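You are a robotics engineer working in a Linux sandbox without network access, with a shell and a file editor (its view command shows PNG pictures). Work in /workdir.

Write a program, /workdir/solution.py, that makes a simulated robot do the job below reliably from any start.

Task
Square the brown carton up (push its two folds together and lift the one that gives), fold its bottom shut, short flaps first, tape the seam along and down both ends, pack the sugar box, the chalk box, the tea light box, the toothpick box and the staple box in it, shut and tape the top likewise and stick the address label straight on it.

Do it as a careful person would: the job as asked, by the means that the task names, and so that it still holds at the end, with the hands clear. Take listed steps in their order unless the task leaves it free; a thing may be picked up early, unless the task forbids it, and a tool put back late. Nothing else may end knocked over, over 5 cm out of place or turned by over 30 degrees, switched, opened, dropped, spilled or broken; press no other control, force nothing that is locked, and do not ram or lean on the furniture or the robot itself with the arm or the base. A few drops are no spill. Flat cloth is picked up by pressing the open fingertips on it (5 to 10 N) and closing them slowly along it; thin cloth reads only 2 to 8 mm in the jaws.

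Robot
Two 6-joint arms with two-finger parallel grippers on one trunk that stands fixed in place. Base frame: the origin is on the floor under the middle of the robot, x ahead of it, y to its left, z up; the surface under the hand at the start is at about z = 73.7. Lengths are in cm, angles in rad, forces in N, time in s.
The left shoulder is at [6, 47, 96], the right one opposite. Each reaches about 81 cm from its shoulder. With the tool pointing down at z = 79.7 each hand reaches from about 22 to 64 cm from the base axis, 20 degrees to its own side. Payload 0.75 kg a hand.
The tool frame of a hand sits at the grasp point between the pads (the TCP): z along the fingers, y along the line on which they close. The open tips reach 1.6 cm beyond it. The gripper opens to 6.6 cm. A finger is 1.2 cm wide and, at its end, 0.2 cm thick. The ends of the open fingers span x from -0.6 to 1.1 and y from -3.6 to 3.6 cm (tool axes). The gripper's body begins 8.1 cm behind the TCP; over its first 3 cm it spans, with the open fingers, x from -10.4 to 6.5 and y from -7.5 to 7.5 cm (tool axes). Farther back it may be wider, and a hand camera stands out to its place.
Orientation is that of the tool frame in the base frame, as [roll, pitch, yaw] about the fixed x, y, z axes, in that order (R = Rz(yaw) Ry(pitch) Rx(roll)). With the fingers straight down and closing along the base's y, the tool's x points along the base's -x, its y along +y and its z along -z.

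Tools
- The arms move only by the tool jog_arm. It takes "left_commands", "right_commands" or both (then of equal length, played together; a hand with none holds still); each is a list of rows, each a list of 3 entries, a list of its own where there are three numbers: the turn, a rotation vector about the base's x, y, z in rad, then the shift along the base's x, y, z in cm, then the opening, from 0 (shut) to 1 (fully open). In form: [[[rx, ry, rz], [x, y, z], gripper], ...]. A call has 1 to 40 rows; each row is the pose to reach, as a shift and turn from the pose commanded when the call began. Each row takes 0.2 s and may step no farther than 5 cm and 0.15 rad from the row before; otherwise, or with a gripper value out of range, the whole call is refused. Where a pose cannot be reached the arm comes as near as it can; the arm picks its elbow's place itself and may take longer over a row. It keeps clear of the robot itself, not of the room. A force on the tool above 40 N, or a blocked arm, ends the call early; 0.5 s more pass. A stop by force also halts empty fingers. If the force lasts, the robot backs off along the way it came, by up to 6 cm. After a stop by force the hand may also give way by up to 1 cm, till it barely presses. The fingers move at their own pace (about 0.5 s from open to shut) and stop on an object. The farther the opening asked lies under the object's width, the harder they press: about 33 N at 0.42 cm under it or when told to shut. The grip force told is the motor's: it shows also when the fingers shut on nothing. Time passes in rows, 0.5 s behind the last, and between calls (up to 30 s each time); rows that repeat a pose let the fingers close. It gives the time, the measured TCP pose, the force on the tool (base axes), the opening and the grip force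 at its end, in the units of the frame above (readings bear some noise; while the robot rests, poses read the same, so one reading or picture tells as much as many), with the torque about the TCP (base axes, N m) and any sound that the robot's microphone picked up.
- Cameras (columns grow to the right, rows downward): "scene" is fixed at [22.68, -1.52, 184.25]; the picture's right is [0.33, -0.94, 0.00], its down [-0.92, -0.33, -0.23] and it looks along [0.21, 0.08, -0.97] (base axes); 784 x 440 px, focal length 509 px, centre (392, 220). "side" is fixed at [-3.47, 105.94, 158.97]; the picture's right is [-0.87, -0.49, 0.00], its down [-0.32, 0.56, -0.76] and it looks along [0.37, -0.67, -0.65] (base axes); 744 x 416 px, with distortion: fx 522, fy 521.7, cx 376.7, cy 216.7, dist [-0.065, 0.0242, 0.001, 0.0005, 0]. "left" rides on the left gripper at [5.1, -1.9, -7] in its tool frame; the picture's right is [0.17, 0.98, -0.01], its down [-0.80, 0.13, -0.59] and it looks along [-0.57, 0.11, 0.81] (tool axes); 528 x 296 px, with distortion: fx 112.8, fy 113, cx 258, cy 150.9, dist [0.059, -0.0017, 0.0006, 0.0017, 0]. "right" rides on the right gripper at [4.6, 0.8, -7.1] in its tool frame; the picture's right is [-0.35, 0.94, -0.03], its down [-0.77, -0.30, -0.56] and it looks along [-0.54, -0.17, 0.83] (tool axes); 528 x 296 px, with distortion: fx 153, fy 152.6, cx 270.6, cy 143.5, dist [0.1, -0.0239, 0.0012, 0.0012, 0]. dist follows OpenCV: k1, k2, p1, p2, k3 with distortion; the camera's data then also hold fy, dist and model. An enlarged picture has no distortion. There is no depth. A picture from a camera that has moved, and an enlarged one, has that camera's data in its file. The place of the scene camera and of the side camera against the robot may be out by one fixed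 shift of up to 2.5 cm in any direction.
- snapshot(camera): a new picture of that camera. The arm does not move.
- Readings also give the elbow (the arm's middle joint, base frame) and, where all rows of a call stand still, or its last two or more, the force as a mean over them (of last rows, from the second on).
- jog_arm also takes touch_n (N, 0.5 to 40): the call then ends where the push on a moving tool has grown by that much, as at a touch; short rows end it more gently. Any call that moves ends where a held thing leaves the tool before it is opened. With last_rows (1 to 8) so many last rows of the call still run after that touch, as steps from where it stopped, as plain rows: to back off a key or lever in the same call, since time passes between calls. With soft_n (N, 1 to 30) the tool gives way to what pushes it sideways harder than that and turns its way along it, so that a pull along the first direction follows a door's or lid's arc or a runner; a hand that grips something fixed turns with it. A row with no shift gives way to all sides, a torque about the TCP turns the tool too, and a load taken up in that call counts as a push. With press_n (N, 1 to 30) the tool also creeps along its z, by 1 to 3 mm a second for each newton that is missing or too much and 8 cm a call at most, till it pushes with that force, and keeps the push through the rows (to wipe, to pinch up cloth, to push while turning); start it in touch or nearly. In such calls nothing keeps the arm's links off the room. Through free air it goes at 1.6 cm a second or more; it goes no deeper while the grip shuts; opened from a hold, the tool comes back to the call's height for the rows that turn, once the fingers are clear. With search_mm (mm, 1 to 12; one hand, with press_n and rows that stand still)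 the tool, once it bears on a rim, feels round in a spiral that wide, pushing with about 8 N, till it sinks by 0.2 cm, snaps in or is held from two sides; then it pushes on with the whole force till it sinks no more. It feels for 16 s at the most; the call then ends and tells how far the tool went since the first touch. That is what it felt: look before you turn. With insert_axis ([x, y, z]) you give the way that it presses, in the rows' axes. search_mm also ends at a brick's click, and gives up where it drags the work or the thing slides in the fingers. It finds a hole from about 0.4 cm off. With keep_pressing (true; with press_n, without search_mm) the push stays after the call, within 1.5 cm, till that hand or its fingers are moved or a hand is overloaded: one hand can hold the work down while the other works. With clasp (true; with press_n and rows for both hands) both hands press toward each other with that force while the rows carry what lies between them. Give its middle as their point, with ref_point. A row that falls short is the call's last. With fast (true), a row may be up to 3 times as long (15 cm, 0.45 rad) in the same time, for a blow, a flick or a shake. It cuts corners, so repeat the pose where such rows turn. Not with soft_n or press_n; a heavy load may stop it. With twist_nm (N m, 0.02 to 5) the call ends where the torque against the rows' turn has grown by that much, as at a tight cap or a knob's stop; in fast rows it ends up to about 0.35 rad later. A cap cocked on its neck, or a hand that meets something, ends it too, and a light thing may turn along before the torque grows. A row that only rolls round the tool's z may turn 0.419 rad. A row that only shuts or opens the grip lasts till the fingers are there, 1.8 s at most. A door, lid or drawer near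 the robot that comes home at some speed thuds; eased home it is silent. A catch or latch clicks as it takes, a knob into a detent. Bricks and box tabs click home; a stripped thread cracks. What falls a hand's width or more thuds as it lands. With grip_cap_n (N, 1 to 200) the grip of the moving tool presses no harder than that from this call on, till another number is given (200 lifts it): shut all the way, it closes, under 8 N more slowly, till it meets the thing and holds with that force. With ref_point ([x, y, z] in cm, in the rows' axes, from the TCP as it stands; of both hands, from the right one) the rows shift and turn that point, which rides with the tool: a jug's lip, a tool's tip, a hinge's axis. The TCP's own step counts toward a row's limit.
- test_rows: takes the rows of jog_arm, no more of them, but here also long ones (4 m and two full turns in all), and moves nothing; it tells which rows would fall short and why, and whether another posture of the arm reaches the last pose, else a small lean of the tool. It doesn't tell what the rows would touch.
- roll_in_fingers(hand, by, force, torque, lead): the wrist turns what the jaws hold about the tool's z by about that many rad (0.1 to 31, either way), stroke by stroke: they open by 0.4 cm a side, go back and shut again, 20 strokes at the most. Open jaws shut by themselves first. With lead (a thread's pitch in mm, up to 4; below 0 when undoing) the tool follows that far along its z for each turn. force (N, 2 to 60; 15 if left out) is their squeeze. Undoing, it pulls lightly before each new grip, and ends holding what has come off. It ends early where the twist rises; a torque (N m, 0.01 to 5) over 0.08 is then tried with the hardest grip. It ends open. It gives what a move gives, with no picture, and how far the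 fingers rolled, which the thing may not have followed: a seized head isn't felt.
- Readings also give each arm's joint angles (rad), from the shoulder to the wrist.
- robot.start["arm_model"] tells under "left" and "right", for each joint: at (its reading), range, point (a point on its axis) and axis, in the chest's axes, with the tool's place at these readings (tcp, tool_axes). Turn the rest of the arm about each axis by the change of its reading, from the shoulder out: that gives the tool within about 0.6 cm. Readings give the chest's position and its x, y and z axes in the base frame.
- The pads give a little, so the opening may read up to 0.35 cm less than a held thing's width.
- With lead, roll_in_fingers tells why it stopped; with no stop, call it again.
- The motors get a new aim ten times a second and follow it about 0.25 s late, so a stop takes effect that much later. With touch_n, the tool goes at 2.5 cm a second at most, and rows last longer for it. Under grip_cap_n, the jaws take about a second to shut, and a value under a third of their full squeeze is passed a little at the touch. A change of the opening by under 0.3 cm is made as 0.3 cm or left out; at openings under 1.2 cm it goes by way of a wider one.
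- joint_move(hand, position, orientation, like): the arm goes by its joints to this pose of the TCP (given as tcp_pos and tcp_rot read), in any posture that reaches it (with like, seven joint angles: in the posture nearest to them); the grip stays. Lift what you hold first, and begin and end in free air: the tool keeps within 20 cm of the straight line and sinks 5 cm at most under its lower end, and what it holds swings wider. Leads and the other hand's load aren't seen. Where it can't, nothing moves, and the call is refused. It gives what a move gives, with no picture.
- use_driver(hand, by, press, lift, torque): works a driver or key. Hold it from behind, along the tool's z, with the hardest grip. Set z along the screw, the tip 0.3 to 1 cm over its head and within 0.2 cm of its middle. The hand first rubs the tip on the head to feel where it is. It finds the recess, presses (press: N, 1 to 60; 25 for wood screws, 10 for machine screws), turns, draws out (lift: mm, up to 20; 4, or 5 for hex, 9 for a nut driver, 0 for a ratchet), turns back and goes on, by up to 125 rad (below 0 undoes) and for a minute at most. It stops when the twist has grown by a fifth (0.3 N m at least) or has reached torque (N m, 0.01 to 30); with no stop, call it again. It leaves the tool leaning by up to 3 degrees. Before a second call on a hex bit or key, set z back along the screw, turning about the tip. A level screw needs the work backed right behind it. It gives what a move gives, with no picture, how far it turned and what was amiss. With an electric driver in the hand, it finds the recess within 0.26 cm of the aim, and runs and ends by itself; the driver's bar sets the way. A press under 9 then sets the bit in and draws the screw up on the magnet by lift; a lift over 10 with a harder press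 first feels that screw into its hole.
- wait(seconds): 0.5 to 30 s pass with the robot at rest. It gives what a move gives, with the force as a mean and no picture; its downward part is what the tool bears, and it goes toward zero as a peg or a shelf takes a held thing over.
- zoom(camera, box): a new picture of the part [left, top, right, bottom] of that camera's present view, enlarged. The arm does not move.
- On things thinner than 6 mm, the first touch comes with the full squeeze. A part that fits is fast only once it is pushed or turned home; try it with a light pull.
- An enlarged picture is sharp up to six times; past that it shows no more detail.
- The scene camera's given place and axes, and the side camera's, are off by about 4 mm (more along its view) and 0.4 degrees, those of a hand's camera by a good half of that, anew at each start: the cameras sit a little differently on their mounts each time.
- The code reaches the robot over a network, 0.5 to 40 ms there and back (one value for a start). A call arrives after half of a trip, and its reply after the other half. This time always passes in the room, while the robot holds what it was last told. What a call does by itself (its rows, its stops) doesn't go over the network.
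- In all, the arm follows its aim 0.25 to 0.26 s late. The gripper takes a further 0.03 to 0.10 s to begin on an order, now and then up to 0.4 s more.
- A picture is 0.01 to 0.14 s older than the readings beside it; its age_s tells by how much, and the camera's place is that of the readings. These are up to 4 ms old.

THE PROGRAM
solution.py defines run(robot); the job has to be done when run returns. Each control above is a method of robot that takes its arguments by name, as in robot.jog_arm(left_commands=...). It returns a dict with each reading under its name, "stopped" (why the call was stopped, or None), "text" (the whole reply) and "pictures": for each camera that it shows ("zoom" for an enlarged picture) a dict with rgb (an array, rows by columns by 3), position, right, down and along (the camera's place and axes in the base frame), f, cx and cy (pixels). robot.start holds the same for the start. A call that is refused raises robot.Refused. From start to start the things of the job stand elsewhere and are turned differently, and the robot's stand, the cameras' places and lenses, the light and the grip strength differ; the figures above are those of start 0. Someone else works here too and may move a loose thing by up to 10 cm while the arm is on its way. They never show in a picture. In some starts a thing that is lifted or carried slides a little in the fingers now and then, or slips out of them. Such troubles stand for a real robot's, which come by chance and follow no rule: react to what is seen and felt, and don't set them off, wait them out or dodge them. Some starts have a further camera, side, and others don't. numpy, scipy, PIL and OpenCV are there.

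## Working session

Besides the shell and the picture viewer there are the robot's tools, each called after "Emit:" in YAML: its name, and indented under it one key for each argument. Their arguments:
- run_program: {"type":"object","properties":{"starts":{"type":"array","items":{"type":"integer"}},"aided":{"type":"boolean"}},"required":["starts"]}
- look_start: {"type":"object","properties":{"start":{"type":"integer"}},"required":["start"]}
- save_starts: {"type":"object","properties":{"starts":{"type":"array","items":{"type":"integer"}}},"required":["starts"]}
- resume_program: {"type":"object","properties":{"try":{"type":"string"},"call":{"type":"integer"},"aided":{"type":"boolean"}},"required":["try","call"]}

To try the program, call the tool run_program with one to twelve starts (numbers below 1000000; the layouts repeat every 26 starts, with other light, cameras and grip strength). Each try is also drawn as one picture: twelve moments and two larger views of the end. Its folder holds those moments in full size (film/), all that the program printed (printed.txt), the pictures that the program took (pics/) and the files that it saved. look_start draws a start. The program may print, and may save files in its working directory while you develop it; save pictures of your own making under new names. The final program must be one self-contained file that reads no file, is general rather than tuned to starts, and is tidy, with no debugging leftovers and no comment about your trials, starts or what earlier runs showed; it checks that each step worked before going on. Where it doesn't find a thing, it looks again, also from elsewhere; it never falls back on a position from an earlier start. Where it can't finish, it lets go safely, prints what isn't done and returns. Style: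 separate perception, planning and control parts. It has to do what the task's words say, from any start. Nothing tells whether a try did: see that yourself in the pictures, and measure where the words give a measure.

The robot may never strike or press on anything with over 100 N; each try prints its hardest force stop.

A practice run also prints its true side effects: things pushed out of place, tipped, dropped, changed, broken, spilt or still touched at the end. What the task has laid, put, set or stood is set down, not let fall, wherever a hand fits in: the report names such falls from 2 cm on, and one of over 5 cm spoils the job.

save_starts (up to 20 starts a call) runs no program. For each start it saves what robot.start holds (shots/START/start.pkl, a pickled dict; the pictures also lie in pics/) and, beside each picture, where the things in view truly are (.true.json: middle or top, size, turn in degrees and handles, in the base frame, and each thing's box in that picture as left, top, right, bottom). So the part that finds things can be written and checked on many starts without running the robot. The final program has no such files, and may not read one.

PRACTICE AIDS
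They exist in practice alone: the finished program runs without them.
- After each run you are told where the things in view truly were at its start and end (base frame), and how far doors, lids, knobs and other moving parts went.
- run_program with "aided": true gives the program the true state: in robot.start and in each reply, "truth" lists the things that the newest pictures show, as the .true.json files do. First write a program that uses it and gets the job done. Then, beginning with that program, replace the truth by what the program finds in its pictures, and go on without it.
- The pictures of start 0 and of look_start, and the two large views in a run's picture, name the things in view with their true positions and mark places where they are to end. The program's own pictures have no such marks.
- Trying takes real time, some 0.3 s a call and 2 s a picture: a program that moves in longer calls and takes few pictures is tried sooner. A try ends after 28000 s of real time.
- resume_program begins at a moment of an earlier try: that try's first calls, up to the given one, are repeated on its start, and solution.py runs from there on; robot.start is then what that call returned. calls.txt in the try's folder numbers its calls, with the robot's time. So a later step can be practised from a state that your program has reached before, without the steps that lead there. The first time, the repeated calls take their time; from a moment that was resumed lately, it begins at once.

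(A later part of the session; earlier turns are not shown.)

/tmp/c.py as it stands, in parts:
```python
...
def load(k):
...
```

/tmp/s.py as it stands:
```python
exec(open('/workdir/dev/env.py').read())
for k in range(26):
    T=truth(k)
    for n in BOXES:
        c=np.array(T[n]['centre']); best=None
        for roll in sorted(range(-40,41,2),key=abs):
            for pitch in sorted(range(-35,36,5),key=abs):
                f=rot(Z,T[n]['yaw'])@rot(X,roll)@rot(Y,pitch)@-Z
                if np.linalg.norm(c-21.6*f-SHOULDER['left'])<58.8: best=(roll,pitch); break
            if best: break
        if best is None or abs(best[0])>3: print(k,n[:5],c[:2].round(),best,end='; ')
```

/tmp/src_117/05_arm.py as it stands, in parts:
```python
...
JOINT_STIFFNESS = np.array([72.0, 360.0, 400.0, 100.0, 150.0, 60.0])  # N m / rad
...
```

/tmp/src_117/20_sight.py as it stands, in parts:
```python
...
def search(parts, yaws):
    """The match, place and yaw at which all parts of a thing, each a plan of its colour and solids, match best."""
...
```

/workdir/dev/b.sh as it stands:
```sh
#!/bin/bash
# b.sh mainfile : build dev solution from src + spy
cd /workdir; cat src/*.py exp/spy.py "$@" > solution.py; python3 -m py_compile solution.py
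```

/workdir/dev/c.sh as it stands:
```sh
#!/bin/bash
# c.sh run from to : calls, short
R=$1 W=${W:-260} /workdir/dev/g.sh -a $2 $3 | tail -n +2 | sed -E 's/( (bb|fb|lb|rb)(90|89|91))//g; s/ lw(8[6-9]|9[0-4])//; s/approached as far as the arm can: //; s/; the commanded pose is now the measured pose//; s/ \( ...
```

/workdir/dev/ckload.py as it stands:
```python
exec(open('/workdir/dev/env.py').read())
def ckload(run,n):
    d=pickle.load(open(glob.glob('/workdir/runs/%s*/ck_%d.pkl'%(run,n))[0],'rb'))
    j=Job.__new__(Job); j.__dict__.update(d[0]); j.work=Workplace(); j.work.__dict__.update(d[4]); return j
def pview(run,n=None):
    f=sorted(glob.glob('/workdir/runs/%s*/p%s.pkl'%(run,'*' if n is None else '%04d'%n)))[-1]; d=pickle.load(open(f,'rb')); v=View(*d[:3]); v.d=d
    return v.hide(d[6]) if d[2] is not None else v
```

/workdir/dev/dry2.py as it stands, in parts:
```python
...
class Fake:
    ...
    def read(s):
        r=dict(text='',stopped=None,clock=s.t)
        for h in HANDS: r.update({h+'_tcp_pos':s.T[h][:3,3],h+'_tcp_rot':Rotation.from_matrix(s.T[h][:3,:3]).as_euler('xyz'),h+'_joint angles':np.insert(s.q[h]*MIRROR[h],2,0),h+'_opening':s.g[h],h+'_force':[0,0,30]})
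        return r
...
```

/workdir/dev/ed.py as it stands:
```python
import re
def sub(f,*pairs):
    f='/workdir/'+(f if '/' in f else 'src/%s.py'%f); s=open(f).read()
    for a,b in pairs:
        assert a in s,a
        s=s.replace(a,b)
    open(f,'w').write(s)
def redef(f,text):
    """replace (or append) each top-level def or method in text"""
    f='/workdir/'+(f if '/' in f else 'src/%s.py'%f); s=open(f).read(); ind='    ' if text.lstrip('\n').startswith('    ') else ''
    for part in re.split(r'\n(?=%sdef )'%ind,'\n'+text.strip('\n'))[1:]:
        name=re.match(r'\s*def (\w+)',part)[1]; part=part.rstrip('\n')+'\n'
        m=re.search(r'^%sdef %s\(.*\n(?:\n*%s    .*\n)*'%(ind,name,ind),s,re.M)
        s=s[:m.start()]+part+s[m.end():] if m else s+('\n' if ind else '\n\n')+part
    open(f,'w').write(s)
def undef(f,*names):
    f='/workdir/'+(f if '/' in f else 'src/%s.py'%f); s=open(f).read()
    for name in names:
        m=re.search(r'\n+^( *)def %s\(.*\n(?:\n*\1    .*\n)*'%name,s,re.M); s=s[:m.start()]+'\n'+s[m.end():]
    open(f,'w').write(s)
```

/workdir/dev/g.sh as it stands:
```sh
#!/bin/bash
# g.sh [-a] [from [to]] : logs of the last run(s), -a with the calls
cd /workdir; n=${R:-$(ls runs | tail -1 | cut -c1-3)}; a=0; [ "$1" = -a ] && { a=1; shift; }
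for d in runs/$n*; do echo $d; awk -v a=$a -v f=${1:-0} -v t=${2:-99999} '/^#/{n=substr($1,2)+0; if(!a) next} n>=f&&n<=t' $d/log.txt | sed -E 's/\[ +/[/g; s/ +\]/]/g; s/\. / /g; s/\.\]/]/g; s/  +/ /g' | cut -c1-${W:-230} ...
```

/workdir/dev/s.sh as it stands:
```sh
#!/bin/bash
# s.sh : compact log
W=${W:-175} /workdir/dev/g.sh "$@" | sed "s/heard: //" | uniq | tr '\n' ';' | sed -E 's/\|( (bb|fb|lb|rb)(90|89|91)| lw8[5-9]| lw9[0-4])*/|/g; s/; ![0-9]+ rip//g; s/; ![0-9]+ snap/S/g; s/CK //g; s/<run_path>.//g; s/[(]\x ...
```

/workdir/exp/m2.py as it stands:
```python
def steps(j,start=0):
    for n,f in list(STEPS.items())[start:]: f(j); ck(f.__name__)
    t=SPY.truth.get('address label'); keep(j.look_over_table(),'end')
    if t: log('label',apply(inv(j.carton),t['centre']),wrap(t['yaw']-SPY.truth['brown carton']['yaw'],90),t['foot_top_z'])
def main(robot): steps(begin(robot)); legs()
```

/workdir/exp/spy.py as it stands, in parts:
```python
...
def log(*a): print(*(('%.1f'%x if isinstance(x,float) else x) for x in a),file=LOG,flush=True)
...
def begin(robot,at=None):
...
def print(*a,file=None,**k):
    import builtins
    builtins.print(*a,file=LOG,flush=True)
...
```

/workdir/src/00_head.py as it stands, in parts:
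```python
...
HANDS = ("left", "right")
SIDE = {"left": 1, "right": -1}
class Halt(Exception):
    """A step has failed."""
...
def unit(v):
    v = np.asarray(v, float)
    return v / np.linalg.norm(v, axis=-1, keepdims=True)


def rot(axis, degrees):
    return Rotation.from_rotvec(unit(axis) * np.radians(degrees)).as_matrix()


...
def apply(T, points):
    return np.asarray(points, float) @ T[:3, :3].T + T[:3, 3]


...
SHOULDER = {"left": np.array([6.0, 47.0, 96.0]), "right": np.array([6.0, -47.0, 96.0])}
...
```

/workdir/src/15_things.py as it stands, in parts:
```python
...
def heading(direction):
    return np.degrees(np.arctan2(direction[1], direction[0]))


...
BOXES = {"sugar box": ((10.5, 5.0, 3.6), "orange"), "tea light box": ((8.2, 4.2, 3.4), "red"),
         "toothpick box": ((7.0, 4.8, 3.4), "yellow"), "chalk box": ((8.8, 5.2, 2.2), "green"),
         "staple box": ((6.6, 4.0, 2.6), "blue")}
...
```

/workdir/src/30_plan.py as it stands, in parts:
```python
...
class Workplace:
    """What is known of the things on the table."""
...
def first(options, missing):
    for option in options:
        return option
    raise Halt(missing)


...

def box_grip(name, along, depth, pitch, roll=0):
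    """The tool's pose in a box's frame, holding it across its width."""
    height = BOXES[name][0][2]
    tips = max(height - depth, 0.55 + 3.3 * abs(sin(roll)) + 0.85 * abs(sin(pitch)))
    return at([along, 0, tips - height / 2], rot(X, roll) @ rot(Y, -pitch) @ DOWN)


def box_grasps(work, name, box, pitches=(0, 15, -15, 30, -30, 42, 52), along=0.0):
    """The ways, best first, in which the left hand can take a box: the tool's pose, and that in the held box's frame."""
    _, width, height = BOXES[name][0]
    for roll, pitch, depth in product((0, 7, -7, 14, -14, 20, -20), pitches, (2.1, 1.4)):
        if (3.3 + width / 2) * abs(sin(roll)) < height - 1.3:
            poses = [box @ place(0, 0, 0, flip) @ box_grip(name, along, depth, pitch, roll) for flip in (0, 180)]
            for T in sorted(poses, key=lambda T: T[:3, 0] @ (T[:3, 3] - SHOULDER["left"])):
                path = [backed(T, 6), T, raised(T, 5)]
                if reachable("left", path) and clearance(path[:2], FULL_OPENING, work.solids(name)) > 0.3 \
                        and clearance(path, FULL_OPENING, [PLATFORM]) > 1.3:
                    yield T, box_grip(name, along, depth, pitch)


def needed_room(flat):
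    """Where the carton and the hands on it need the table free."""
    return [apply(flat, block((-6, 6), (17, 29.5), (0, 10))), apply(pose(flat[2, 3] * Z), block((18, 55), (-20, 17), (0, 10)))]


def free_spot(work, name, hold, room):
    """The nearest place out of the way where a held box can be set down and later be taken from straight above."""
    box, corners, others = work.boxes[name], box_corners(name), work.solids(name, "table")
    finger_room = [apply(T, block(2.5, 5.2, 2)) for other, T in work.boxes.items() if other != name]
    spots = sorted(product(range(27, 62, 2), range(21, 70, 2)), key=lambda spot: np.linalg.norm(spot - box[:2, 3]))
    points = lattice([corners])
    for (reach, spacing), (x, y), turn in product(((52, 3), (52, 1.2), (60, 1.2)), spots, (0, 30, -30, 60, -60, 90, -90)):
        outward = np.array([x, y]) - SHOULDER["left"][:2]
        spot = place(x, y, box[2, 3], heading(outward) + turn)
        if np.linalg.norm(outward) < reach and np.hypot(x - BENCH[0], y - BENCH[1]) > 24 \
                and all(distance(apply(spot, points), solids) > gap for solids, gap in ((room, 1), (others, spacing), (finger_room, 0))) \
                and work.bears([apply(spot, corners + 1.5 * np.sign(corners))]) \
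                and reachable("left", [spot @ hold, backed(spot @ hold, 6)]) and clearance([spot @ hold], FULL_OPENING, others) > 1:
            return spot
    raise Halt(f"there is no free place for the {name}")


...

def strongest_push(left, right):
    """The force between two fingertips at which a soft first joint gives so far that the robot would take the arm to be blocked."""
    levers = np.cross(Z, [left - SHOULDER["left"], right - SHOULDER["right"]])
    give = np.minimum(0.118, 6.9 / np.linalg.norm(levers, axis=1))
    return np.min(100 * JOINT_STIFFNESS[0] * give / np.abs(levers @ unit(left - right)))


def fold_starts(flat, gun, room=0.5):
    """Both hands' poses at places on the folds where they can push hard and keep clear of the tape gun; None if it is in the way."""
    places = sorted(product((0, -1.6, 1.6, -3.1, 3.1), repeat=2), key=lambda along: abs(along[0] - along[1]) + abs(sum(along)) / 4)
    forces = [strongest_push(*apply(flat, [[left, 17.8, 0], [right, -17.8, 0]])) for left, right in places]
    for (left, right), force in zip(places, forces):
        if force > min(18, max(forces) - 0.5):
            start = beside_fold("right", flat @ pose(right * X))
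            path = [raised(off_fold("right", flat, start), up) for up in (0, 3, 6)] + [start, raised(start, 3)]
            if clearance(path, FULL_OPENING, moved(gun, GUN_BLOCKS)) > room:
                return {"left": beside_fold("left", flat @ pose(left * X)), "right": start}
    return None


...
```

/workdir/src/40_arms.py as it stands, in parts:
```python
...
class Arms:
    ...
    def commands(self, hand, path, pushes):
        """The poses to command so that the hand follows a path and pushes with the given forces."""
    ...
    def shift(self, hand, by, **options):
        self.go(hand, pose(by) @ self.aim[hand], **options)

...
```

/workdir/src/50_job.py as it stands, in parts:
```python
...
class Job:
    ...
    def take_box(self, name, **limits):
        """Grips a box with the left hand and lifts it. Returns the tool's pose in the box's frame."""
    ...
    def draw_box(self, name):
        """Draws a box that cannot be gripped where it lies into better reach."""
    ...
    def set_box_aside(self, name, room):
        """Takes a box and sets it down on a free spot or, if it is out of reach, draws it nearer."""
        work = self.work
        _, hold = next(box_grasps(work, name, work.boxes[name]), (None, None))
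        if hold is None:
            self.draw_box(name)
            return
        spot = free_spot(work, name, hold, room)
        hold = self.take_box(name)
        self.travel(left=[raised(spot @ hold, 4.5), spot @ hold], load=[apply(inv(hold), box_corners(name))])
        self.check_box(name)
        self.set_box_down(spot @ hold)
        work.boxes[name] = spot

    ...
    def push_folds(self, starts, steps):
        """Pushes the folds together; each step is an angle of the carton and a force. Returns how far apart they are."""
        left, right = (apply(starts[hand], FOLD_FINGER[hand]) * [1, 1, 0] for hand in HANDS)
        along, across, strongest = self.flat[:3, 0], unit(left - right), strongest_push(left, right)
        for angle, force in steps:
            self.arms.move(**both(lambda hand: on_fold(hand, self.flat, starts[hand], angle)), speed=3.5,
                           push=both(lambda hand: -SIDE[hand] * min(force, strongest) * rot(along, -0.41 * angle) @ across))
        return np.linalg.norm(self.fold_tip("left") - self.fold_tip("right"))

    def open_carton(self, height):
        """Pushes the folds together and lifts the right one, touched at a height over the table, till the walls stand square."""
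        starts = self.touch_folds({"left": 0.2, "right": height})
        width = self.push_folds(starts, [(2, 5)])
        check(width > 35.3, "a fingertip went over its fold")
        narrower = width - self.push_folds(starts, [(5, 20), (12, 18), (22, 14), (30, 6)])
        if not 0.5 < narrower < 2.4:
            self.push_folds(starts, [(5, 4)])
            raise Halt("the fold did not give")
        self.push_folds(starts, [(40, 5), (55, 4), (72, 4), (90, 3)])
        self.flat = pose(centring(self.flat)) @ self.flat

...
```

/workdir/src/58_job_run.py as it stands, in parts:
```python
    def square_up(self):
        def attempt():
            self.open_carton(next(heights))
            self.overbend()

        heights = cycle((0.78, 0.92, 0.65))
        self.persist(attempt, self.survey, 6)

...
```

```bash
cd /workdir && cat src/31_plan_pack.py src/54_job_pack.py
```

```text
# Where each box is set in the carton (x, y, height of its underside), and how far off its middle it is held.
# The first two are then pushed to the ends and the others are stacked between them, clear of the short flaps' sweep.
PACKING = {"toothpick box": (-0.7, 2.0, -4.3, 0), "tea light box": (-0.7, -2.0, -4.3, 0), "sugar box": (-0.7, 0, -4.4, 0),
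           "chalk box": (-0.4, 0, -0.8, 0), "staple box": (1.6, 0, 1.4, 1.5)}
BOX_WEIGHT, SPLAY = 1.5, 58


def splaying(angle, up=0.0):
    """The shut right hand on the inside of the near long flap."""
    return at(apply(pose([-HALF_WIDTH, -1.5, LONG_HINGE + up], rot(Y, angle)), 5.6 * Z), tool_axes(-Z, -Y))


def steadying(up=0.0):
    """The left hand holding the far long flap from above."""
    return pose([HALF_WIDTH, 2, LONG_HINGE + up], rot(Y, 4)) @ at([BOARD / 2, 0, 5.0], tool_axes([0, -cos(70), -sin(70)], -Y))


def packed(name):
    """A box's pose in the carton as it is let go."""
    x, y, underside, _ = PACKING[name]
    return place(x, y, underside + BOXES[name][0][2] / 2, 180)


def way_in(tool):
    """The left hand's path from over the open flaps down to a pose in the carton."""
    x, R = tool[0, 3], tool[:3, :3]
    return [pose([x - 0.7, 1.5, 18.5], rot(X, -14) @ R), pose([x - 0.7, 0, 7.5], R), raised(tool, 2), tool]


def shoving(side):
    """The left hand's path down beside a box in the carton's middle and, with the fingers opened there, toward that end."""
    return [at([-0.7, side * y, z], tool_axes(-Z, -X)) for y, z in ((1.8, 0.8), (-1.9, 0.8), (-1.9, -2.9), (0, -2.9), (1.5, -2.9), (0, -2))]


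def lifted(tool):
    """The left hand straight over a pose, as high as the carton's flaps if it can."""
    return next((raised(tool, up) for up in (18, 14, 10, 5) if reachable("left", [tool, raised(tool, up)])), tool)


def tipping(work, name, hold):
    """The left hand's path with a box that stands on a long side: down on a free spot, to a grip at its top, over and away."""
    (length, width, height), box, others = BOXES[name][0], work.boxes[name], work.solids(name, "table")
    shifts = sorted(product(range(-15, 16, 5), repeat=2), key=np.linalg.norm)
    for shift, yaw, side in product(shifts, range(0, 360, 30), (1, -1)):
        spot, edge, grip = place(*box[:2, 3] + shift, work.table, yaw), pose(side * height / 2 * Y), at((width - 1.6) * Z, DOWN)
        over = [spot @ edge @ pose(0.3 * Z, rot(X, -side * angle)) @ inv(edge) @ grip for angle in (26, 52)]
        away = pose(4.5 * side * spot[:3, 1] + 1.5 * Z) @ over[-1]
        path, bed = [raised(spot, height / 2) @ hold, spot @ grip, *over, away, raised(away, 6)], [apply(spot, block(length / 2 + 2, 9, (0, 3)))]
        if work.bears(bed) and distance(lattice(bed), others) > 1 and reachable("left", path, margin=0.2) and clearance(path, 5.0, others) > 1:
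            return path
    raise Halt(f"there is no room to lay the {name} flat")

    def splay_near_flap(self):
        """Bends the near long flap outward, so that the left hand's camera bracket finds room over it."""
        arms, carton = self.arms, self.carton
        arms.gap.update(left=5.0, right=0.0)
        self.travel(left=[carton @ steadying(6), carton @ steadying()])
        self.grip_flaps({"left": carton @ steadying()})
        self.travel(right=[carton @ splaying(32, 7), carton @ splaying(-95)])
        arms.go("right", carton @ splaying(32), speed=8)
        for angles in ((0, -20, -40), (-60, -80, -98)):
            outward = -5 * cos(angles[-1]) * carton[:3, 0]
            arms.move(right=[carton @ splaying(angle) for angle in angles], speed=5,
                      push={"right": outward + 5 * sin(angles[-1]) * Z, "left": -outward / 2 - 6 * Z})
        arms.call("wait", seconds=12)
        arms.go("right", [carton @ splaying(-70), carton @ splaying(-40), carton @ splaying(-40, 8)], push=0 * Z, speed=6)
        arms.go("left", gap=4, push=0 * Z, hold=2)
        arms.go("left", carton @ steadying(6), speed=8)
        self.park()
        check(self.see_carton((0, 0, -SPLAY, 0))[2] < -40, "the near flap did not stay open")

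    def lay_flat(self, name, hold):
        """Sets down the held box, which stood on a long side, and tips it over."""
        arms, path = self.arms, tipping(self.work, name, hold)
        self.travel(left=[raised(path[0], 4.5), *path], load=[block(5, 2.6, 3)])
        arms.go("left", raised(path[0], 0.1), speed=6)
        arms.go("left", gap=FULL_OPENING, hold=2)
        arms.go("left", path[1], speed=6)
        arms.go("left", gap=0, hold=4)
        arms.go("left", path[2:4], speed=4, turn=20)
        arms.go("left", gap=BOXES[name][0][2] + 1.5, hold=2)
        arms.go("left", path[4:], speed=4, grip_cap_n=200)

    def pack_box(self, name, hold):
        """Sets the held box in its place in the carton."""
        arms, work = self.arms, self.work
        path, side = [self.carton @ T for T in way_in(packed(name) @ hold)], np.sign(PACKING[name][1])
        del work.boxes[name]
        arms.burden["left"] = (BOX_WEIGHT, TIP)
        arms.go("left", lifted(arms.aim["left"]), speed=10)
        self.travel(left=path, load=[apply(inv(hold), box_corners(name))])
        self.check_box(name)
        arms.go("left", path[1], speed=8)
        arms.settle("left")
        arms.go("left", path[2:], speed=5)
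        self.check_box(name)
        arms.burden["left"] = (0.0, TIP)
        arms.go("left", gap=min(FULL_OPENING, BOXES[name][0][1] + 1.4), hold=2)
        if side:
            shove = [self.carton @ T for T in shoving(side)]
            arms.go("left", shove[0], speed=6)
            arms.go("left", shove[1], gap=0, hold=3, grip_cap_n=200)
            arms.go("left", shove[2:4], speed=4)
            for gap in (2.2, 4.4, FULL_OPENING):
                arms.go("left", gap=gap)
            arms.go("left", shove[4:], speed=3)
        arms.go("left", path[1::-1] if side else path[2::-1], speed=8, grip_cap_n=200)
        self.park()

    def fetch_box(self, name, waiting):
        """Finds the carton and the waiting boxes, makes one lie flat where it can be taken from straight above, and packs it."""
        work, limits = self.work, {"pitches": (0,), "along": PACKING[name][3]}
        for _ in range(5):
            self.look_over_table()
            self.see_carton((0, 0, -SPLAY, 0))
            self.seek_boxes(waiting)
            if next(box_grasps(work, name, work.boxes[name], **limits), None) is None:
                self.set_box_aside(name, work.carton)
                continue
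            hold = self.take_box(name, **limits)
            if self.arms.opening("left") > BOXES[name][0][1] - 0.5:
                return self.pack_box(name, hold)
            self.lay_flat(name, hold)
        raise Halt(f"the {name} cannot be taken from above")

    def pack(self):
        for index, name in enumerate(PACKING):
            self.persist(lambda: self.fetch_box(name, list(PACKING)[index:]), tries=5)
```

```bash
cd /workdir && cat > /tmp/t4.py <<'E'
import re,glob,numpy as np
for f in sorted(glob.glob('/workdir/runs/1[12]*_start*/log.txt')+glob.glob('/workdir/runs/13*_start*/log.txt')):
    L=open(f).read().split('\n'); out=[]
    for i,l in enumerate(L):
        if l.startswith('w ') and i+5<len(L) and L[i+5].startswith('w ') and L[i+1].startswith('#'):
            def tips(s):
                return {h:(np.array(p.split(),float),np.array(F.split(),float)) for h,p,F in re.findall(r' ([lr]) \[([^\]]*)\] e \[[^\]]*\] F \[([^\]]*)\]',s)}
            t=tips(L[i-1]); 
            if len(t)<2: continue
            lo={h:min([tips(s)[h][0][2] for s in L[max(0,i-14):i-2] if h in tips(s) and tips(s)[h][1][2]>6] or [np.nan]) for h in 'lr'}
            lw=re.search(r'[lr]w(\d+)',L[i+1]); F=tips(L[i+2])
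            out.append('%.1f/%.1f F%d lw%s%s'%(t['l'][0][2]-lo['l'],t['r'][0][2]-lo['r'],np.linalg.norm(F['r'][1][:2]) if 'r' in F else 0,lw and lw[1],'' if float(l[2:])-float(L[i+5][2:])>.5 else ' X'))
    if out and int(f.split('/')[3][:3])>=118: print(f.split('/')[3][4:].replace('start',''),', '.join(out),end='; ')
E
python3 /tmp/t4.py
```

```text
11 nan/nan F18 lw5; 4 0.4/0.6 F18 lw4; 5 0.4/0.7 F16 lw5; 6 0.3/0.7 F16 lw5; 7 0.1/0.6 F16 lw4; 9 0.2/0.8 F18 lw6; 10 0.3/1.0 F16 lw5; 12 0.3/0.9 F16 lw4; 13 0.3/0.7 F17 lw2; 14 0.1/nan F20 lw4; 15 0.4/0.6 F16 lw5; 16 nan/nan F17 lw4; 17 0.0/0.7 F17 lw4; 18 0.2/0.7 F18 lw2; 14 0.2/0.8 F18 lw5; 17 0.2/0.7 F16 lw5; 19 0.3/0.8 F16 lw5; 20 0.4/nan F16 lw2; 22 0.0/0.8 F17 lw4; 23 0.0/0.8 F16 lw4; 24 0.2/0.6 F16 lw4; 25 0.5/0.5 F17 lw4; 10 0.1/0.9 F16 lw6; 14 0.4/0.6 F18 lw5; 17 0.3/0.6 F17 lw6; 19 0.2/0.5 F16 lw2; 20 0.1/0.6 F16 lw5; 25 0.3/0.6 F17 lw5; 26 0.2/0.8 F15 lw6; 27 0.3/0.9 F17 lw5; 28 0.2/0.7 F16 lw5; 29 0.1/0.6 F13 lw2 X, 0.0/1.0 F14 lw2 X, 0.1/1.2 F14 lw2 X, 0.0/1.2 F12 lw8; 34 0.4/0.6 F18 lw2; 45 0.1/0.6 F16 lw2; 51 0.2/0.8 F17 lw4; 
```

```bash
cd /workdir && cat > /tmp/e.py <<'E'
exec(open('/workdir/dev/ed.py').read())
sub('30_plan',
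('''def strongest_push(left, right):
    """The force between two fingertips at which a soft first joint gives so far that the robot would take the arm to be blocked."""''',
'''def push_limits(left, right):
    """The force between two fingertips up to which each arm, with its soft first joint, still follows its commands."""'''),
("""    return np.min(100 * JOINT_STIFFNESS[0] * give / np.abs(levers @ unit(left - right)))""","""    return dict(zip(HANDS, 100 * JOINT_STIFFNESS[0] * give / np.abs(levers @ unit(left - right))))"""),
("""forces = [strongest_push(*apply(flat, [[left, 17.8, 0], [right, -17.8, 0]])) for""","""forces = [min(push_limits(*apply(flat, [[left, 17.8, 0], [right, -17.8, 0]])).values()) for"""),
("""    for roll, pitch, depth in product((0, 7, -7, 14, -14, 20, -20), pitches, (2.1, 1.4)):""",
"""    rolls = (0, 7, -7) if np.linalg.norm((box[:3, 3] - SHOULDER["left"])[:2]) > 58 else (0, 7, -7, 14, -14, 20, -20)
    for roll, pitch, depth in product(rolls, pitches, (2.1, 1.4)):"""),
('''    """The nearest place out of the way where a held box can be set down and later be taken from straight above."""''',
'''    """The nearest place out of the way, and well within reach if may be, where a held box can be set down; None if there is none."""'''),
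("product(range(27, 62, 2), range(21, 70, 2))","product(range(27, 70, 2), range(21, 70, 2))"),
("((52, 3), (52, 1.2), (60, 1.2))","((52, 3), (52, 1.2), (60, 1.2), (66, 1.2))"),
("""            return spot
    raise Halt(f"there is no free place for the {name}")""","""            return spot
    return None"""))
sub('50_job',
("""        along, across, strongest = self.flat[:3, 0], unit(left - right), strongest_push(left, right)
""","""        along, across, limits = self.flat[:3, 0], unit(left - right), push_limits(left, right)
        soft, firm = sorted(HANDS, key=limits.get)
"""),
("""min(force, strongest) * rot(along, -0.41 * angle) @ across))
""","""min(force, limits[soft]) * rot(along, -0.41 * angle) @ across))
            missing = min(force, limits[firm]) - limits[soft]
            if angle > 10 and missing > 2.5:  # the firmer arm pushes on alone against the softer one
                self.arms.shift(firm, -SIDE[firm] * 0.5 * missing * across, speed=3.5)
"""),
("[(5, 20), (12, 18), (22, 14), (30, 6)]","[(5, 20), (12, 19), (22, 14), (30, 6)]"),
("""        _, hold = next(box_grasps(work, name, work.boxes[name]), (None, None))
        if hold is None:
            self.draw_box(name)
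            return
        spot = free_spot(work, name, hold, room)
        hold = self.take_box(name)
""","""        holds = {pitch: hold for pitch in BOX_PITCHES for _, hold in islice(box_grasps(work, name, (pitch,)), 1)}
        if not holds:
            self.draw_box(name)
            return
        spots = ((pitch, free_spot(work, name, hold, room)) for pitch, hold in holds.items())
        pitch, spot = first(((pitch, spot) for pitch, spot in spots if spot is not None), f"there is no free place for the {name}")
        hold = self.take_box(name, pitches=sorted(BOX_PITCHES, key=lambda other: abs(other - pitch - 1)))
"""),
("box_grasps(work, name, work.boxes[name], **limits)","box_grasps(work, name, **limits)"))
sub('54_job_pack',("box_grasps(work, name, work.boxes[name], **limits)","box_grasps(work, name, **limits)"))
sub('30_plan',("""def box_grasps(work, name, box, pitches=(0, 15, -15, 30, -30, 42, 52), along=0.0):""","""def box_grasps(work, name, pitches, along=0.0):"""),
("""    _, width, height = BOXES[name][0]
    rolls""","""    box, (_, width, height) = work.boxes[name], BOXES[name][0]
    rolls"""),
("""def box_grip(name,""","""BOX_PITCHES = (0, 15, -15, 30, -30, 42, 52)


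def box_grip(name,"""))
E
python3 /tmp/e.py && grep -n "box_grasps\|strongest" dev/*.py exp/spy.py | cut -c1-120 | head; cat > /tmp/t1.py <<'E'
exec(open('/workdir/dev/ckload.py').read())
import time
np.set_printoptions(precision=1,suppress=True)
d,flat=pickle.load(open('/tmp/w47.pkl','rb')); w=Workplace(); w.__dict__.update(d); name='chalk box'
for pitch in BOX_PITCHES:
    for _,hold in islice(box_grasps(w,name,(pitch,)),1):
        t=time.time(); s=free_spot(w,name,hold,needed_room(flat)); print(pitch,None if s is None else (s[:2,3],heading(s[:3,0])),round(time.time()-t,1))
E
python3 /tmp/t1.py; cat > exp/m3.py <<'E'
def main(robot):
    j=begin(robot,('130_start29',65)); j.square_up()
E
dev/b.sh exp/m2.py exp/m3.py
```

```text
0 None 8.0
15 (array([63., 21.]), np.float64(-24.51964268819076)) 5.6
-15 None 7.9
```

Emit:
resume_program:
  try: "130_start29"
  call: 65
  aided: true

```text
start 29: the program ran to its end; ended at 875 s after 380 calls; force stops 0; side effects: none; picture: runs/131_start29/film.png
truly, at the start (base frame, cm): brown carton middle [39.0, 9.3, 73.9], turned -56.0 degrees; sugar box middle [34.4, 45.6, 75.5], turned -15.0 degrees; brown carton inside top [35.3, 6.8, 81.5], turned -56.0 degrees; chalk box middle [34.4, 27.1, 74.8], turned -79.0 degrees; tea light box middle [50.9, 36.8, 75.4], turned -113.0 degrees; toothpick box middle [47.9, 48.5, 75.4], turned -28.0 degrees; staple box middle [62.4, 36.9, 75.0], turned -117.0 degrees; address label middle [58.9, -36.9, 81.2], turned -78.0 degrees; brown carton back bottom flap middle [40.0, -8.1, 74.8], turned to 0.0 degrees (shut 90.0, open 0.0); brown carton front bottom flap middle [31.6, 4.4, 73.9], turned to 0.0 degrees (shut 90.0, open 0.0); brown carton left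 bottom flap middle [30.3, 7.1, 74.5], turned to 0.0 degrees (shut 90.0, open 0.0); brown carton back wall middle [47.4, -3.1, 74.8], turned to 178.0 degrees (shut 90.0, open 0.0); brown carton left wall middle [37.3, 11.8, 74.5], turned to 2.0 degrees (shut 90.0, open 0.0); brown carton back top flap middle [54.7, 1.9, 74.8], turned to 0.0 degrees (shut 90.0, open 0.0); brown carton front top flap middle [46.4, 14.3, 73.9], turned to 0.0 degrees (shut 90.0, open 0.0); brown carton left top flap middle [44.3, 16.6, 74.5], turned to 0.0 degrees (shut 90.0, open 0.0)
truly, at the end (base frame, cm): brown carton middle [52.2, 20.7, 73.9], turned -56.0 degrees; sugar box middle [34.4, 45.6, 75.5], turned -15.0 degrees; brown carton inside top [48.4, 18.3, 81.5], turned -56.0 degrees; chalk box middle [31.7, 30.1, 74.8], turned -63.0 degrees; tea light box middle [57.8, 44.5, 75.4], turned -155.0 degrees; toothpick box middle [47.9, 48.5, 75.4], turned -28.0 degrees; staple box middle [62.4, 36.9, 75.0], turned -117.0 degrees; address label middle [58.9, -36.9, 81.2], turned -78.0 degrees
truly, parts that move: brown carton back bottom flap turns from 90 (shut) to 0 (open) degrees: 0 at the start, -0.4 to 0.2 on the way, 0.2 at the end; brown carton front bottom flap turns from 90 (shut) to 0 (open) degrees: 0 at the start, 0 to 1 on the way, 1 at the end; brown carton left bottom flap turns from 90 (shut) to 0 (open) degrees: 0 at the start, -1.2 to 0.2 on the way, -1.2 at the end; brown carton back wall turns from 90 (shut) to 0 (open) degrees: 178 at the start, 167.5 to 178 on the way, 178 at the end; brown carton left wall turns from 90 (shut) to 0 (open) degrees: 2 at the start, 2 to 12.5 on the way, 2 at the end; brown carton back top flap turns from 90 (shut) to 0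 (open) degrees: 0 at the start, -0.1 to 1.7 on the way, 0.6 at the end; brown carton front top flap turns from 90 (shut) to 0 (open) degrees: 0 at the start, -1.6 to 0.7 on the way, 0.7 at the end; brown carton left top flap turns from 90 (shut) to 0 (open) degrees: 0 at the start, -1.1 to 1.9 on the way, -1.1 at the end
```

```bash
cd /workdir && dev/s.sh; dev/c.sh 131_start29 100 215 | grep -A6 -m2 "^w 3[56].[0-9]" | cut -c1-140 | head -16
```

```text
runs/131_start29;w 35.9; !106 stopped in row 3 (right hand): the arm was blocked (hand on something outside); the comman;again;again: the fingers came down on the tape gun.; !343 right hand  (row 7: joint 6 at its end (1 is at the shoulder); short by 2.3 cm and 0.122 rad) [1.44, -0.21, 1.7, -0.;w 35.9; !375 stopped in row 3 (right hand): the arm was blocked; the commanded pose is now the measured;again; !382 thud; !403 thud;again: the carton's right fold is out of reach.;FAIL [square_up persist attempt open_carton touch_folds persist make_room] Halt: the car;
w 35.9
#104 l [30 16.8 74.1] e [-.1 .1 0] F [-5 8 3] o .0 r [48.5 -10.2 76.6] e [0 .2 .2] F [8 -9 -3] o 6.6 | lw6 C[39.2 9.2 73.9] -56 0
#105 l [29.9 16.8 74.1] e [-.1 .1 0] F [-6 9 2] o .0 r [48.3 -9.9 78.4] e [0 .2 .2] F [8 -11 -2] o 6.6 | lw12 C[39.2 9.2 73.9] -56 0
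#106 l [31 15.6 74.1] e [-.1 .4 0] F [1 0 0] o .0 | lw5 C[40.3 7.9 74.5] -56 4
 !106 stopped in row 3 (right hand): the arm was blocked (hand on something outside); the comman
#107 | lw2 C[40.3 7.9 73.9] -56 0
Trying again: stopped in row 3 (right hand): the arm was blocked (hand on something outside).
```

```bash
cd /workdir && cat > /tmp/e.py <<'E'
exec(open('/workdir/dev/ed.py').read())
sub('30_plan',
('''def push_limits(left, right):
    """The force between two fingertips up to which each arm, with its soft first joint, still follows its commands."""''',
'''def strongest_push(left, right):
    """The force between two fingertips up to which both arms, with their soft first joints, still follow their commands."""'''),
("""    return dict(zip(HANDS, 100 * JOINT_STIFFNESS[0] * give / np.abs(levers @ unit(left - right))))""","""    return np.min(100 * JOINT_STIFFNESS[0] * give / np.abs(levers @ unit(left - right)))"""),
("""forces = [min(push_limits(*apply(flat, [[left, 17.8, 0], [right, -17.8, 0]])).values()) for""","""forces = [strongest_push(*apply(flat, [[left, 17.8, 0], [right, -17.8, 0]])) for"""))
sub('50_job',
("""        along, across, limits = self.flat[:3, 0], unit(left - right), push_limits(left, right)
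        soft, firm = sorted(HANDS, key=limits.get)
""","""        along, across, strongest = self.flat[:3, 0], unit(left - right), strongest_push(left, right)
"""),
("""min(force, limits[soft]) * rot(along, -0.41 * angle) @ across))
            missing = min(force, limits[firm]) - limits[soft]
            if angle > 10 and missing > 2.5:  # the firmer arm pushes on alone against the softer one
                self.arms.shift(firm, -SIDE[firm] * 0.5 * missing * across, speed=3.5)
""","""min(force, strongest) * rot(along, -0.41 * angle) @ across))
"""))
E
python3 /tmp/e.py
dev/c.sh 131_start29 107 445 | awk '{print}' | sed -E 's/ e \[[^]]*\]//g; s/ lw2//' | cut -c1-105 | awk 'NR<=26 || NR%14==0' 
```

```text
#107 | C[40.3 7.9 73.9] -56 0
Trying again: stopped in row 3 (right hand): the arm was blocked (hand on something outside).
#108 l [30.9 15.7 74] F [-1 0 -1] o .0 r [55.4 -16.9 79.6] F [-9 -3 2] o 6.6 | C[40.3 7.9 73.9] -56 0
#109 l [31.1 15.5 74.3] F [2 -3 2] o 1.9 | C[41.1 6.9 73.9] -55 0
#110 l [30.4 18.2 80.4] F [0 0 -3] o 2.0 | C[41.1 6.9 73.9] -55 0
#111 r [55.4 -17.1 79.6] F [-9 -4 1] o 6.6 | C[41.1 6.9 73.9] -55 0
#112 r [55.6 -18.5 84.4] F [1 1 -3] o 6.6 | C[41.1 6.9 73.9] -55 0
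#113 l [9.9 75.9 106.2] F [0 0 -2] o 2.0 r [15.5 -82.3 104.5] F [2 -5 2] o 6.6 | C[41.1 6.9 73.9] -55 0
#118 r [64.7 -25.7 84.3] F [1 1 3] o 4.8 | C[41.1 6.9 73.9] -55 0
#119 r [59.1 -21.8 82.9] F [6 3 -2] o 4.8 | C[41.1 6.9 73.9] -55 0
#120 r [58.9 -20.7 84.4] F [5 4 -3] o 4.8 | C[41.1 6.9 73.9] -55 0
#121 r [58.5 -20.2 84.5] F [4 0 -3] o 4.8 | C[41.1 6.9 73.9] -55 0
#122 r [62.4 -18.1 81.5] F [-6 -3 1] o 4.8 | C[41.1 6.9 73.9] -55 0
Trying again: the fingers came down on the tape gun.
#123 l [9.9 75.9 106.3] F [0 -1 -3] o 2.0 r [62.1 -17.9 83.2] F [6 3 -3] o 4.8 | C[41.1 6.9 73.9] -55 0
#124 l [9.9 75.9 106.3] F [0 1 -1] o 4.0 | C[41.1 6.9 73.9] -55 0
#125 r [61.9 -18 83] F [7 4 -3] o 6.6 | C[41.1 6.9 73.9] -55 0
#126 r [59.4 -19.6 88.9] F [0 1 -4] o 6.6 | C[41.1 6.9 73.9] -55 0
#127 r [15.4 -82.3 104.5] F [1 -5 1] o 6.6 | C[41.1 6.9 73.9] -55 0
#132 r [64.8 -25.7 84.3] F [1 0 2] o 4.8 | C[41.1 6.9 73.9] -55 0
#133 r [59.2 -22 83] F [6 3 -2] o 4.8 | C[41.1 6.9 73.9] -55 0
#134 r [58.6 -20.6 84.2] F [4 2 -3] o 4.8 | C[41.1 6.9 73.9] -55 0
#135 r [58.7 -20.3 84.6] F [0 0 -3] o 4.8 | C[41.1 6.9 73.9] -55 0
#136 r [62.6 -17.9 81.5] F [-6 -3 0] o 4.8 | C[41.1 6.9 73.9] -55 0
Trying again: the fingers came down on the tape gun.
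#137 l [9.9 75.9 106.4] F [1 0 -2] o 4.0 r [62.8 -17.6 83.6] F [4 2 -3] o 4.8 | C[41.1 6.9 73.9] -55 0
#139 r [62.7 -17.6 83.5] F [7 4 -2] o 6.6 | C[41.1 6.9 73.9] -55 0
#160 r [64.8 -25.8 84.4] F [0 0 1] o 4.8 | C[41.1 6.9 73.9] -55 0
#177 r [58.5 -20.2 84.5] F [0 1 -3] o 4.8 | C[41.1 6.9 73.9] -55 0
#193 l [9.8 75.9 107] F [0 0 -4] o 6.6 r [62.6 -17.3 83.7] F [6 4 -2] o 4.8 | C[41.1 6.9 73.9] -55 0
#210 r [60.1 -19 89.5] F [1 0 -4] o 6.6 | C[41.1 6.9 73.9] -55 0
#231 r [59.2 -22 82.9] F [6 4 -2] o 4.8 | C[41.1 6.9 73.9] -55 0
#248 r [62.2 -17.9 81.2] F [-5 -3 1] o 4.8 | C[41.1 6.9 73.9] -55 0
#264 l [9.8 75.8 107.2] F [0 0 -3] o 6.6 | C[41.1 6.9 73.9] -55 0
#281 r [15.4 -82.4 104.5] F [2 -5 1] o 6.6 | C[41.1 6.9 73.9] -55 0
#302 r [58.5 -20.6 84] F [0 0 -4] o 4.8 | C[41.1 6.9 73.9] -55 0
Trying again: the fingers came down on the tape gun.
#335 r [62.7 -17.2 83.7] F [0 -1 -3] o 6.6 | C[41.1 6.9 73.9] -55 0
#352 r [57.5 -24.2 75] F [-4 -2 2] o 4.8 | C[41.1 6.9 73.9] -55 0
#371 l [31.8 14 73.9] F [-5 7 5] o .0 r [50.7 -12.8 75.9] F [-2 -4 0] o 6.6 | C[41.2 6.5 73.9] -56 0
#382 l [9.9 76 106.1] F [0 1 -2] o 2.0 r [15.2 -82.5 104.6] F [0 -5 1] o 6.6 | C[51.7 21.2 76.1] -55 6
#401 l [50.3 37.5 77] F [2 0 4] o 6.5 | ft-2 lt2 C[52.1 21.1 78.5] -56 17
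#413 r [20.7 -89.4 110.8] F [-3 7 -4] o 6.6 | C[52.2 20.7 73.9] -56 0
Trying again: the carton's right fold is out of reach.
```

```bash
cd /workdir && dev/c.sh 131_start29 375 403 | sed -E 's/ e \[[^]]*\]//g; s/ lw2//' | cut -c1-125; dev/c.sh 131_start29 342 345 | sed -E 's/ e \[[^]]*\]//g; s/ lw2//' | cut -c1-185
```

```text
#375 l [33 12.8 73.9] F [3 -2 -1] o .0 | lw5 C[42.3 5.3 74.4] -56 3
 !375 stopped in row 3 (right hand): the arm was blocked; the commanded pose is now the measured
#376 | C[42.3 5.5 73.9] -55 0
Trying again: stopped in row 3 (right hand): the arm was blocked.
#377 l [33 12.8 74] F [1 -1 0] o .0 r [57.4 -20.2 80.1] F [-8 -4 -1] o 6.6 | C[42.3 5.4 73.9] -55 0
#378 l [33.2 12.5 74.4] F [2 -3 2] o 1.9 | C[43.4 4.9 74.3] -52 3
#379 l [32.2 15.4 80.2] F [0 0 -4] o 2.0 | lw3 C[43.3 9.1 78.5] -44 12
#380 r [57.3 -20.2 80] F [-7 -4 0] o 6.6 | lw3 C[43.3 9.1 78.6] -44 12
#381 r [57.5 -21.2 85] F [3 1 -4] o 6.6 | lw3 C[43.3 9.1 78.6] -44 12
#382 l [9.9 76 106.1] F [0 1 -2] o 2.0 r [15.2 -82.5 104.6] F [0 -5 1] o 6.6 | C[51.7 21.2 76.1] -55 6
 !382 heard: thud
#387 l [37.1 30.9 80.4] F [1 0 3] o 6.6 | C[51.7 21.2 76.1] -55 6
#388 l [37.1 31.1 80.2] F [0 -1 3] o 6.6 | C[51.7 21.2 76.1] -55 6
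#390 l [37.1 31.1 75.2] F [1 -1 2] o 6.6 | C[51.7 21.2 76.1] -55 6
#391 l [37 31.1 74.2] F [1 -1 2] o 6.6 | C[51.7 21.2 76.1] -55 6
#392 l [36.9 31.2 74.1] F [1 0 2] o 5.2 | C[51.7 21.2 76.1] -55 6
#393 l [37 31.3 78.5] F [-1 0 -4] o 5.2 | C[51.7 21.2 76.1] -55 6
#394 l [31 30.7 78.7] F [1 -1 1] o 5.2 | C[51.7 21.2 76.1] -55 6
#395 l [30.9 30.8 74.4] F [1 0 1] o 5.2 | C[51.7 21.2 76.1] -55 6
#396 l [30.9 30.8 74.3] F [-1 0 1] o 6.5 | C[51.7 21.2 76.1] -55 6
#397 l [30.9 31.1 80.2] F [-1 1 -4] o 6.5 | C[51.7 21.2 76.1] -55 6
#398 l [50.1 37.7 81.7] F [-6 1 0] o 6.5 | C[51.7 21.2 76.1] -55 6
#399 l [50.3 37.5 81.7] F [-6 1 1] o 6.5 | C[51.7 21.2 76.1] -55 6
#401 l [50.3 37.5 77] F [2 0 4] o 6.5 | ft-2 lt2 C[52.1 21.1 78.5] -56 17
#402 l [50.4 37.4 76.2] F [2 0 6] o 6.5 | bt2 C[52.9 21.5 80.1] -55 29
#403 l [50 37.4 75.6] F [0 1 3] o 4.1 | C[52.2 20.7 73.9] -56 0
 !403 heard: thud
#342 r [62.8 -50.9 89.5] F [0 0 1] o 4.8 | C[41.1 6.9 73.9] -55 0
#343 r [62.2 -36.5 87] F [1 1 2] o 4.8 | C[41.1 6.9 73.9] -55 0
 !343 right hand out of reach, row 7 (row 7: joint 6 at its end; short by 2.3 cm and .122 rad) [1.44, -.21, 1.7, -.07, 1.63, -.2] [.18, .46, 1.67, .03, .37, -3.06]
#344 | C[41.1 6.9 73.9] -55 0
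#345 r [53.1 -24.4 81] F [0 0 1] o 4.8 | C[41.1 6.9 73.9] -55 0
```

```bash
cd /workdir && cat src/33_plan_label.py src/56_job_label.py
```

```text
LABEL_BENCH, LABEL_PLACE = (41.0, 6.0, 53.0), place(-3.1, 0, LID, 90)
DROOP = pose([-0.2, 0, -1.4], rot(X, 11) @ rot(Y, 19))  # how the label hangs from its corner


def label_grip(bearing, bracket, pitch=0):
    """The right hand, in the label's frame, holding the left corner of its free end."""
    return at([np.interp(bearing, [-90, -60], [-4.8, -4.3]), 2.0, 0], rot(Z, bearing) @ tool_axes([cos(pitch), 0, -sin(pitch)], bracket * Y))


def peeling(label, grip):
    """The right hand's path to the label and off the feeder with it."""
    return [raised(backed(label @ grip, 4), 9), backed(label @ grip, 4), label @ grip, label @ pose([-1, 0, 4]) @ grip, raised(label @ grip, 16)]


def label_grips(work, carton):
    """The grip that takes the label, and the same grip with the hand level, which lays it on the carton."""
    blocks, body = work.solids("gun", "carton", "feeder"), [apply(carton, block(8, 11, LID))]
    for pitch, bearing, bracket in product((10, 15, 20), (-60, -75, -90, -45), (1, -1)):
        grip, level = label_grip(bearing, bracket, pitch), label_grip(bearing, bracket)
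        taking, laying = peeling(work.label, grip), [raised(backed(carton @ LABEL_PLACE @ level, back), 1.4) for back in (0, 4)]
        if reachable("right", taking) and reachable("right", laying) \
                and min(clearance(taking, 0.0, blocks + body), clearance(laying, 0.0, blocks + work.feeder)) > 1:
            return grip, level
    raise Halt("the label is out of reach")


def label_room(work, carton, goal):
    """Where the carton and the right hand will pass till the label is on."""
    poses = sliding(work, "right", carton, goal)[1:-1:3] + peeling(work.label, label_grips(work, goal)[0])[1:3]
    return [apply(blend(carton, goal, share), block(9, 12, LID)) for share in (0.3, 0.6, 1)] + [part for T in poses for part in moved(T, hand_solids(3))]


def dabbing(x, up):
    """The left hand over a place along the laid label."""
    return at([x, 0, up], tool_axes([-sin(25), 0, -cos(25)], -X), [-0.6, 0, 1.6])

    def peel_label(self):
        """Takes the label off the feeder. Returns the tool's pose in the frame of the label as it will be laid."""
        arms, work = self.arms, self.work
        self.look_over_table()
        work.label = self.seek("label", lambda view: find_label(view, work.table))
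        grip, level = label_grips(work, self.carton)
        path, arms.gap["right"] = peeling(work.label, grip), 3.0
        self.travel(right=path)
        arms.go("right", path[1], speed=8)
        arms.settle("right")
        arms.go("right", path[2], speed=4)
        arms.go("right", gap=0, hold=4, grip_cap_n=200)
        arms.go("right", path[3:], speed=4)
        return level

    def show_label(self, level):
        """Brings the label over the carton. Returns the tool's pose in the label's frame, or None if it isn't in the fingers."""
        arms, over = self.arms, raised(self.carton @ LABEL_PLACE, 7)
        arms.go("right", gap=0, hold=2)
        self.travel(right=[raised(over @ level, 6), raised(over @ level, -6)], load=[apply(inv(level) @ DROOP, LABEL)])
        arms.go("right", over @ level, speed=6)
        arms.settle("right")
        self.see_carton(SHUT)
        seen = fit_label(self.sight.look([apply(over, LABEL)], 4, 0.08), over @ DROOP)
        if seen is None:
            return None
        return inv(place(*seen[:2, 3], over[2, 3], heading(seen[:3, 1]) - 90)) @ over @ level

    def lay_label(self, hold):
        """Lays the label along the seam, holds it while the fingers slide out, and presses it down. Returns where it is seen then."""
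        def dab(x, gap):
            arms.go("left", [raised(arms.aim["left"], 1.5), label @ dabbing(x, 1.5)], gap=gap, push=0 * Z, speed=6)
            arms.go("left", label @ dabbing(x, -0.2), push=-10 * Z, speed=4, hold=1)

        arms, label = self.arms, self.carton @ LABEL_PLACE
        arms.go("right", [label @ pose([x, 0, up]) @ hold for x, up in ((0.4, 3.5), (0, 1.4))], speed=3)
        arms.gap["left"] = 0.0
        self.travel(left=[label @ dabbing(4, 6), label @ dabbing(-5, 0)])
        for x in (3.9, 2.6):
            dab(x, 0.0)
        arms.shift("right", 0.7 * Z, gap=1.5, hold=3, speed=2)
        arms.go("right", [backed(arms.aim["right"], 4), raised(backed(arms.aim["right"], 5), 6)], speed=3)
        self.park("right")
        for gap, x in product((0.0, 5.0), np.linspace(4.6, -4.6, 6)):
            dab(x, gap)
        arms.shift("left", 6 * Z, push=0 * Z)
        self.park()
        self.see_carton(SHUT)
        return fit_label(self.sight.look(self.work.carton, 2, 0.08), self.carton @ LABEL_PLACE)

    def stick_label(self):
        hold = level = seen = None
        for _ in range(5):
            if hold is None:
                level = self.persist(self.peel_label)
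            elif (seen := self.lay_label(hold)) is not None:
                break
            hold = self.show_label(level)
        check(seen is not None, "the label did not stay on the carton")
        check(abs(wrap(heading(seen[:3, 0]) - heading(self.carton[:3, 1]))) < 5, "the label does not lie straight")
```

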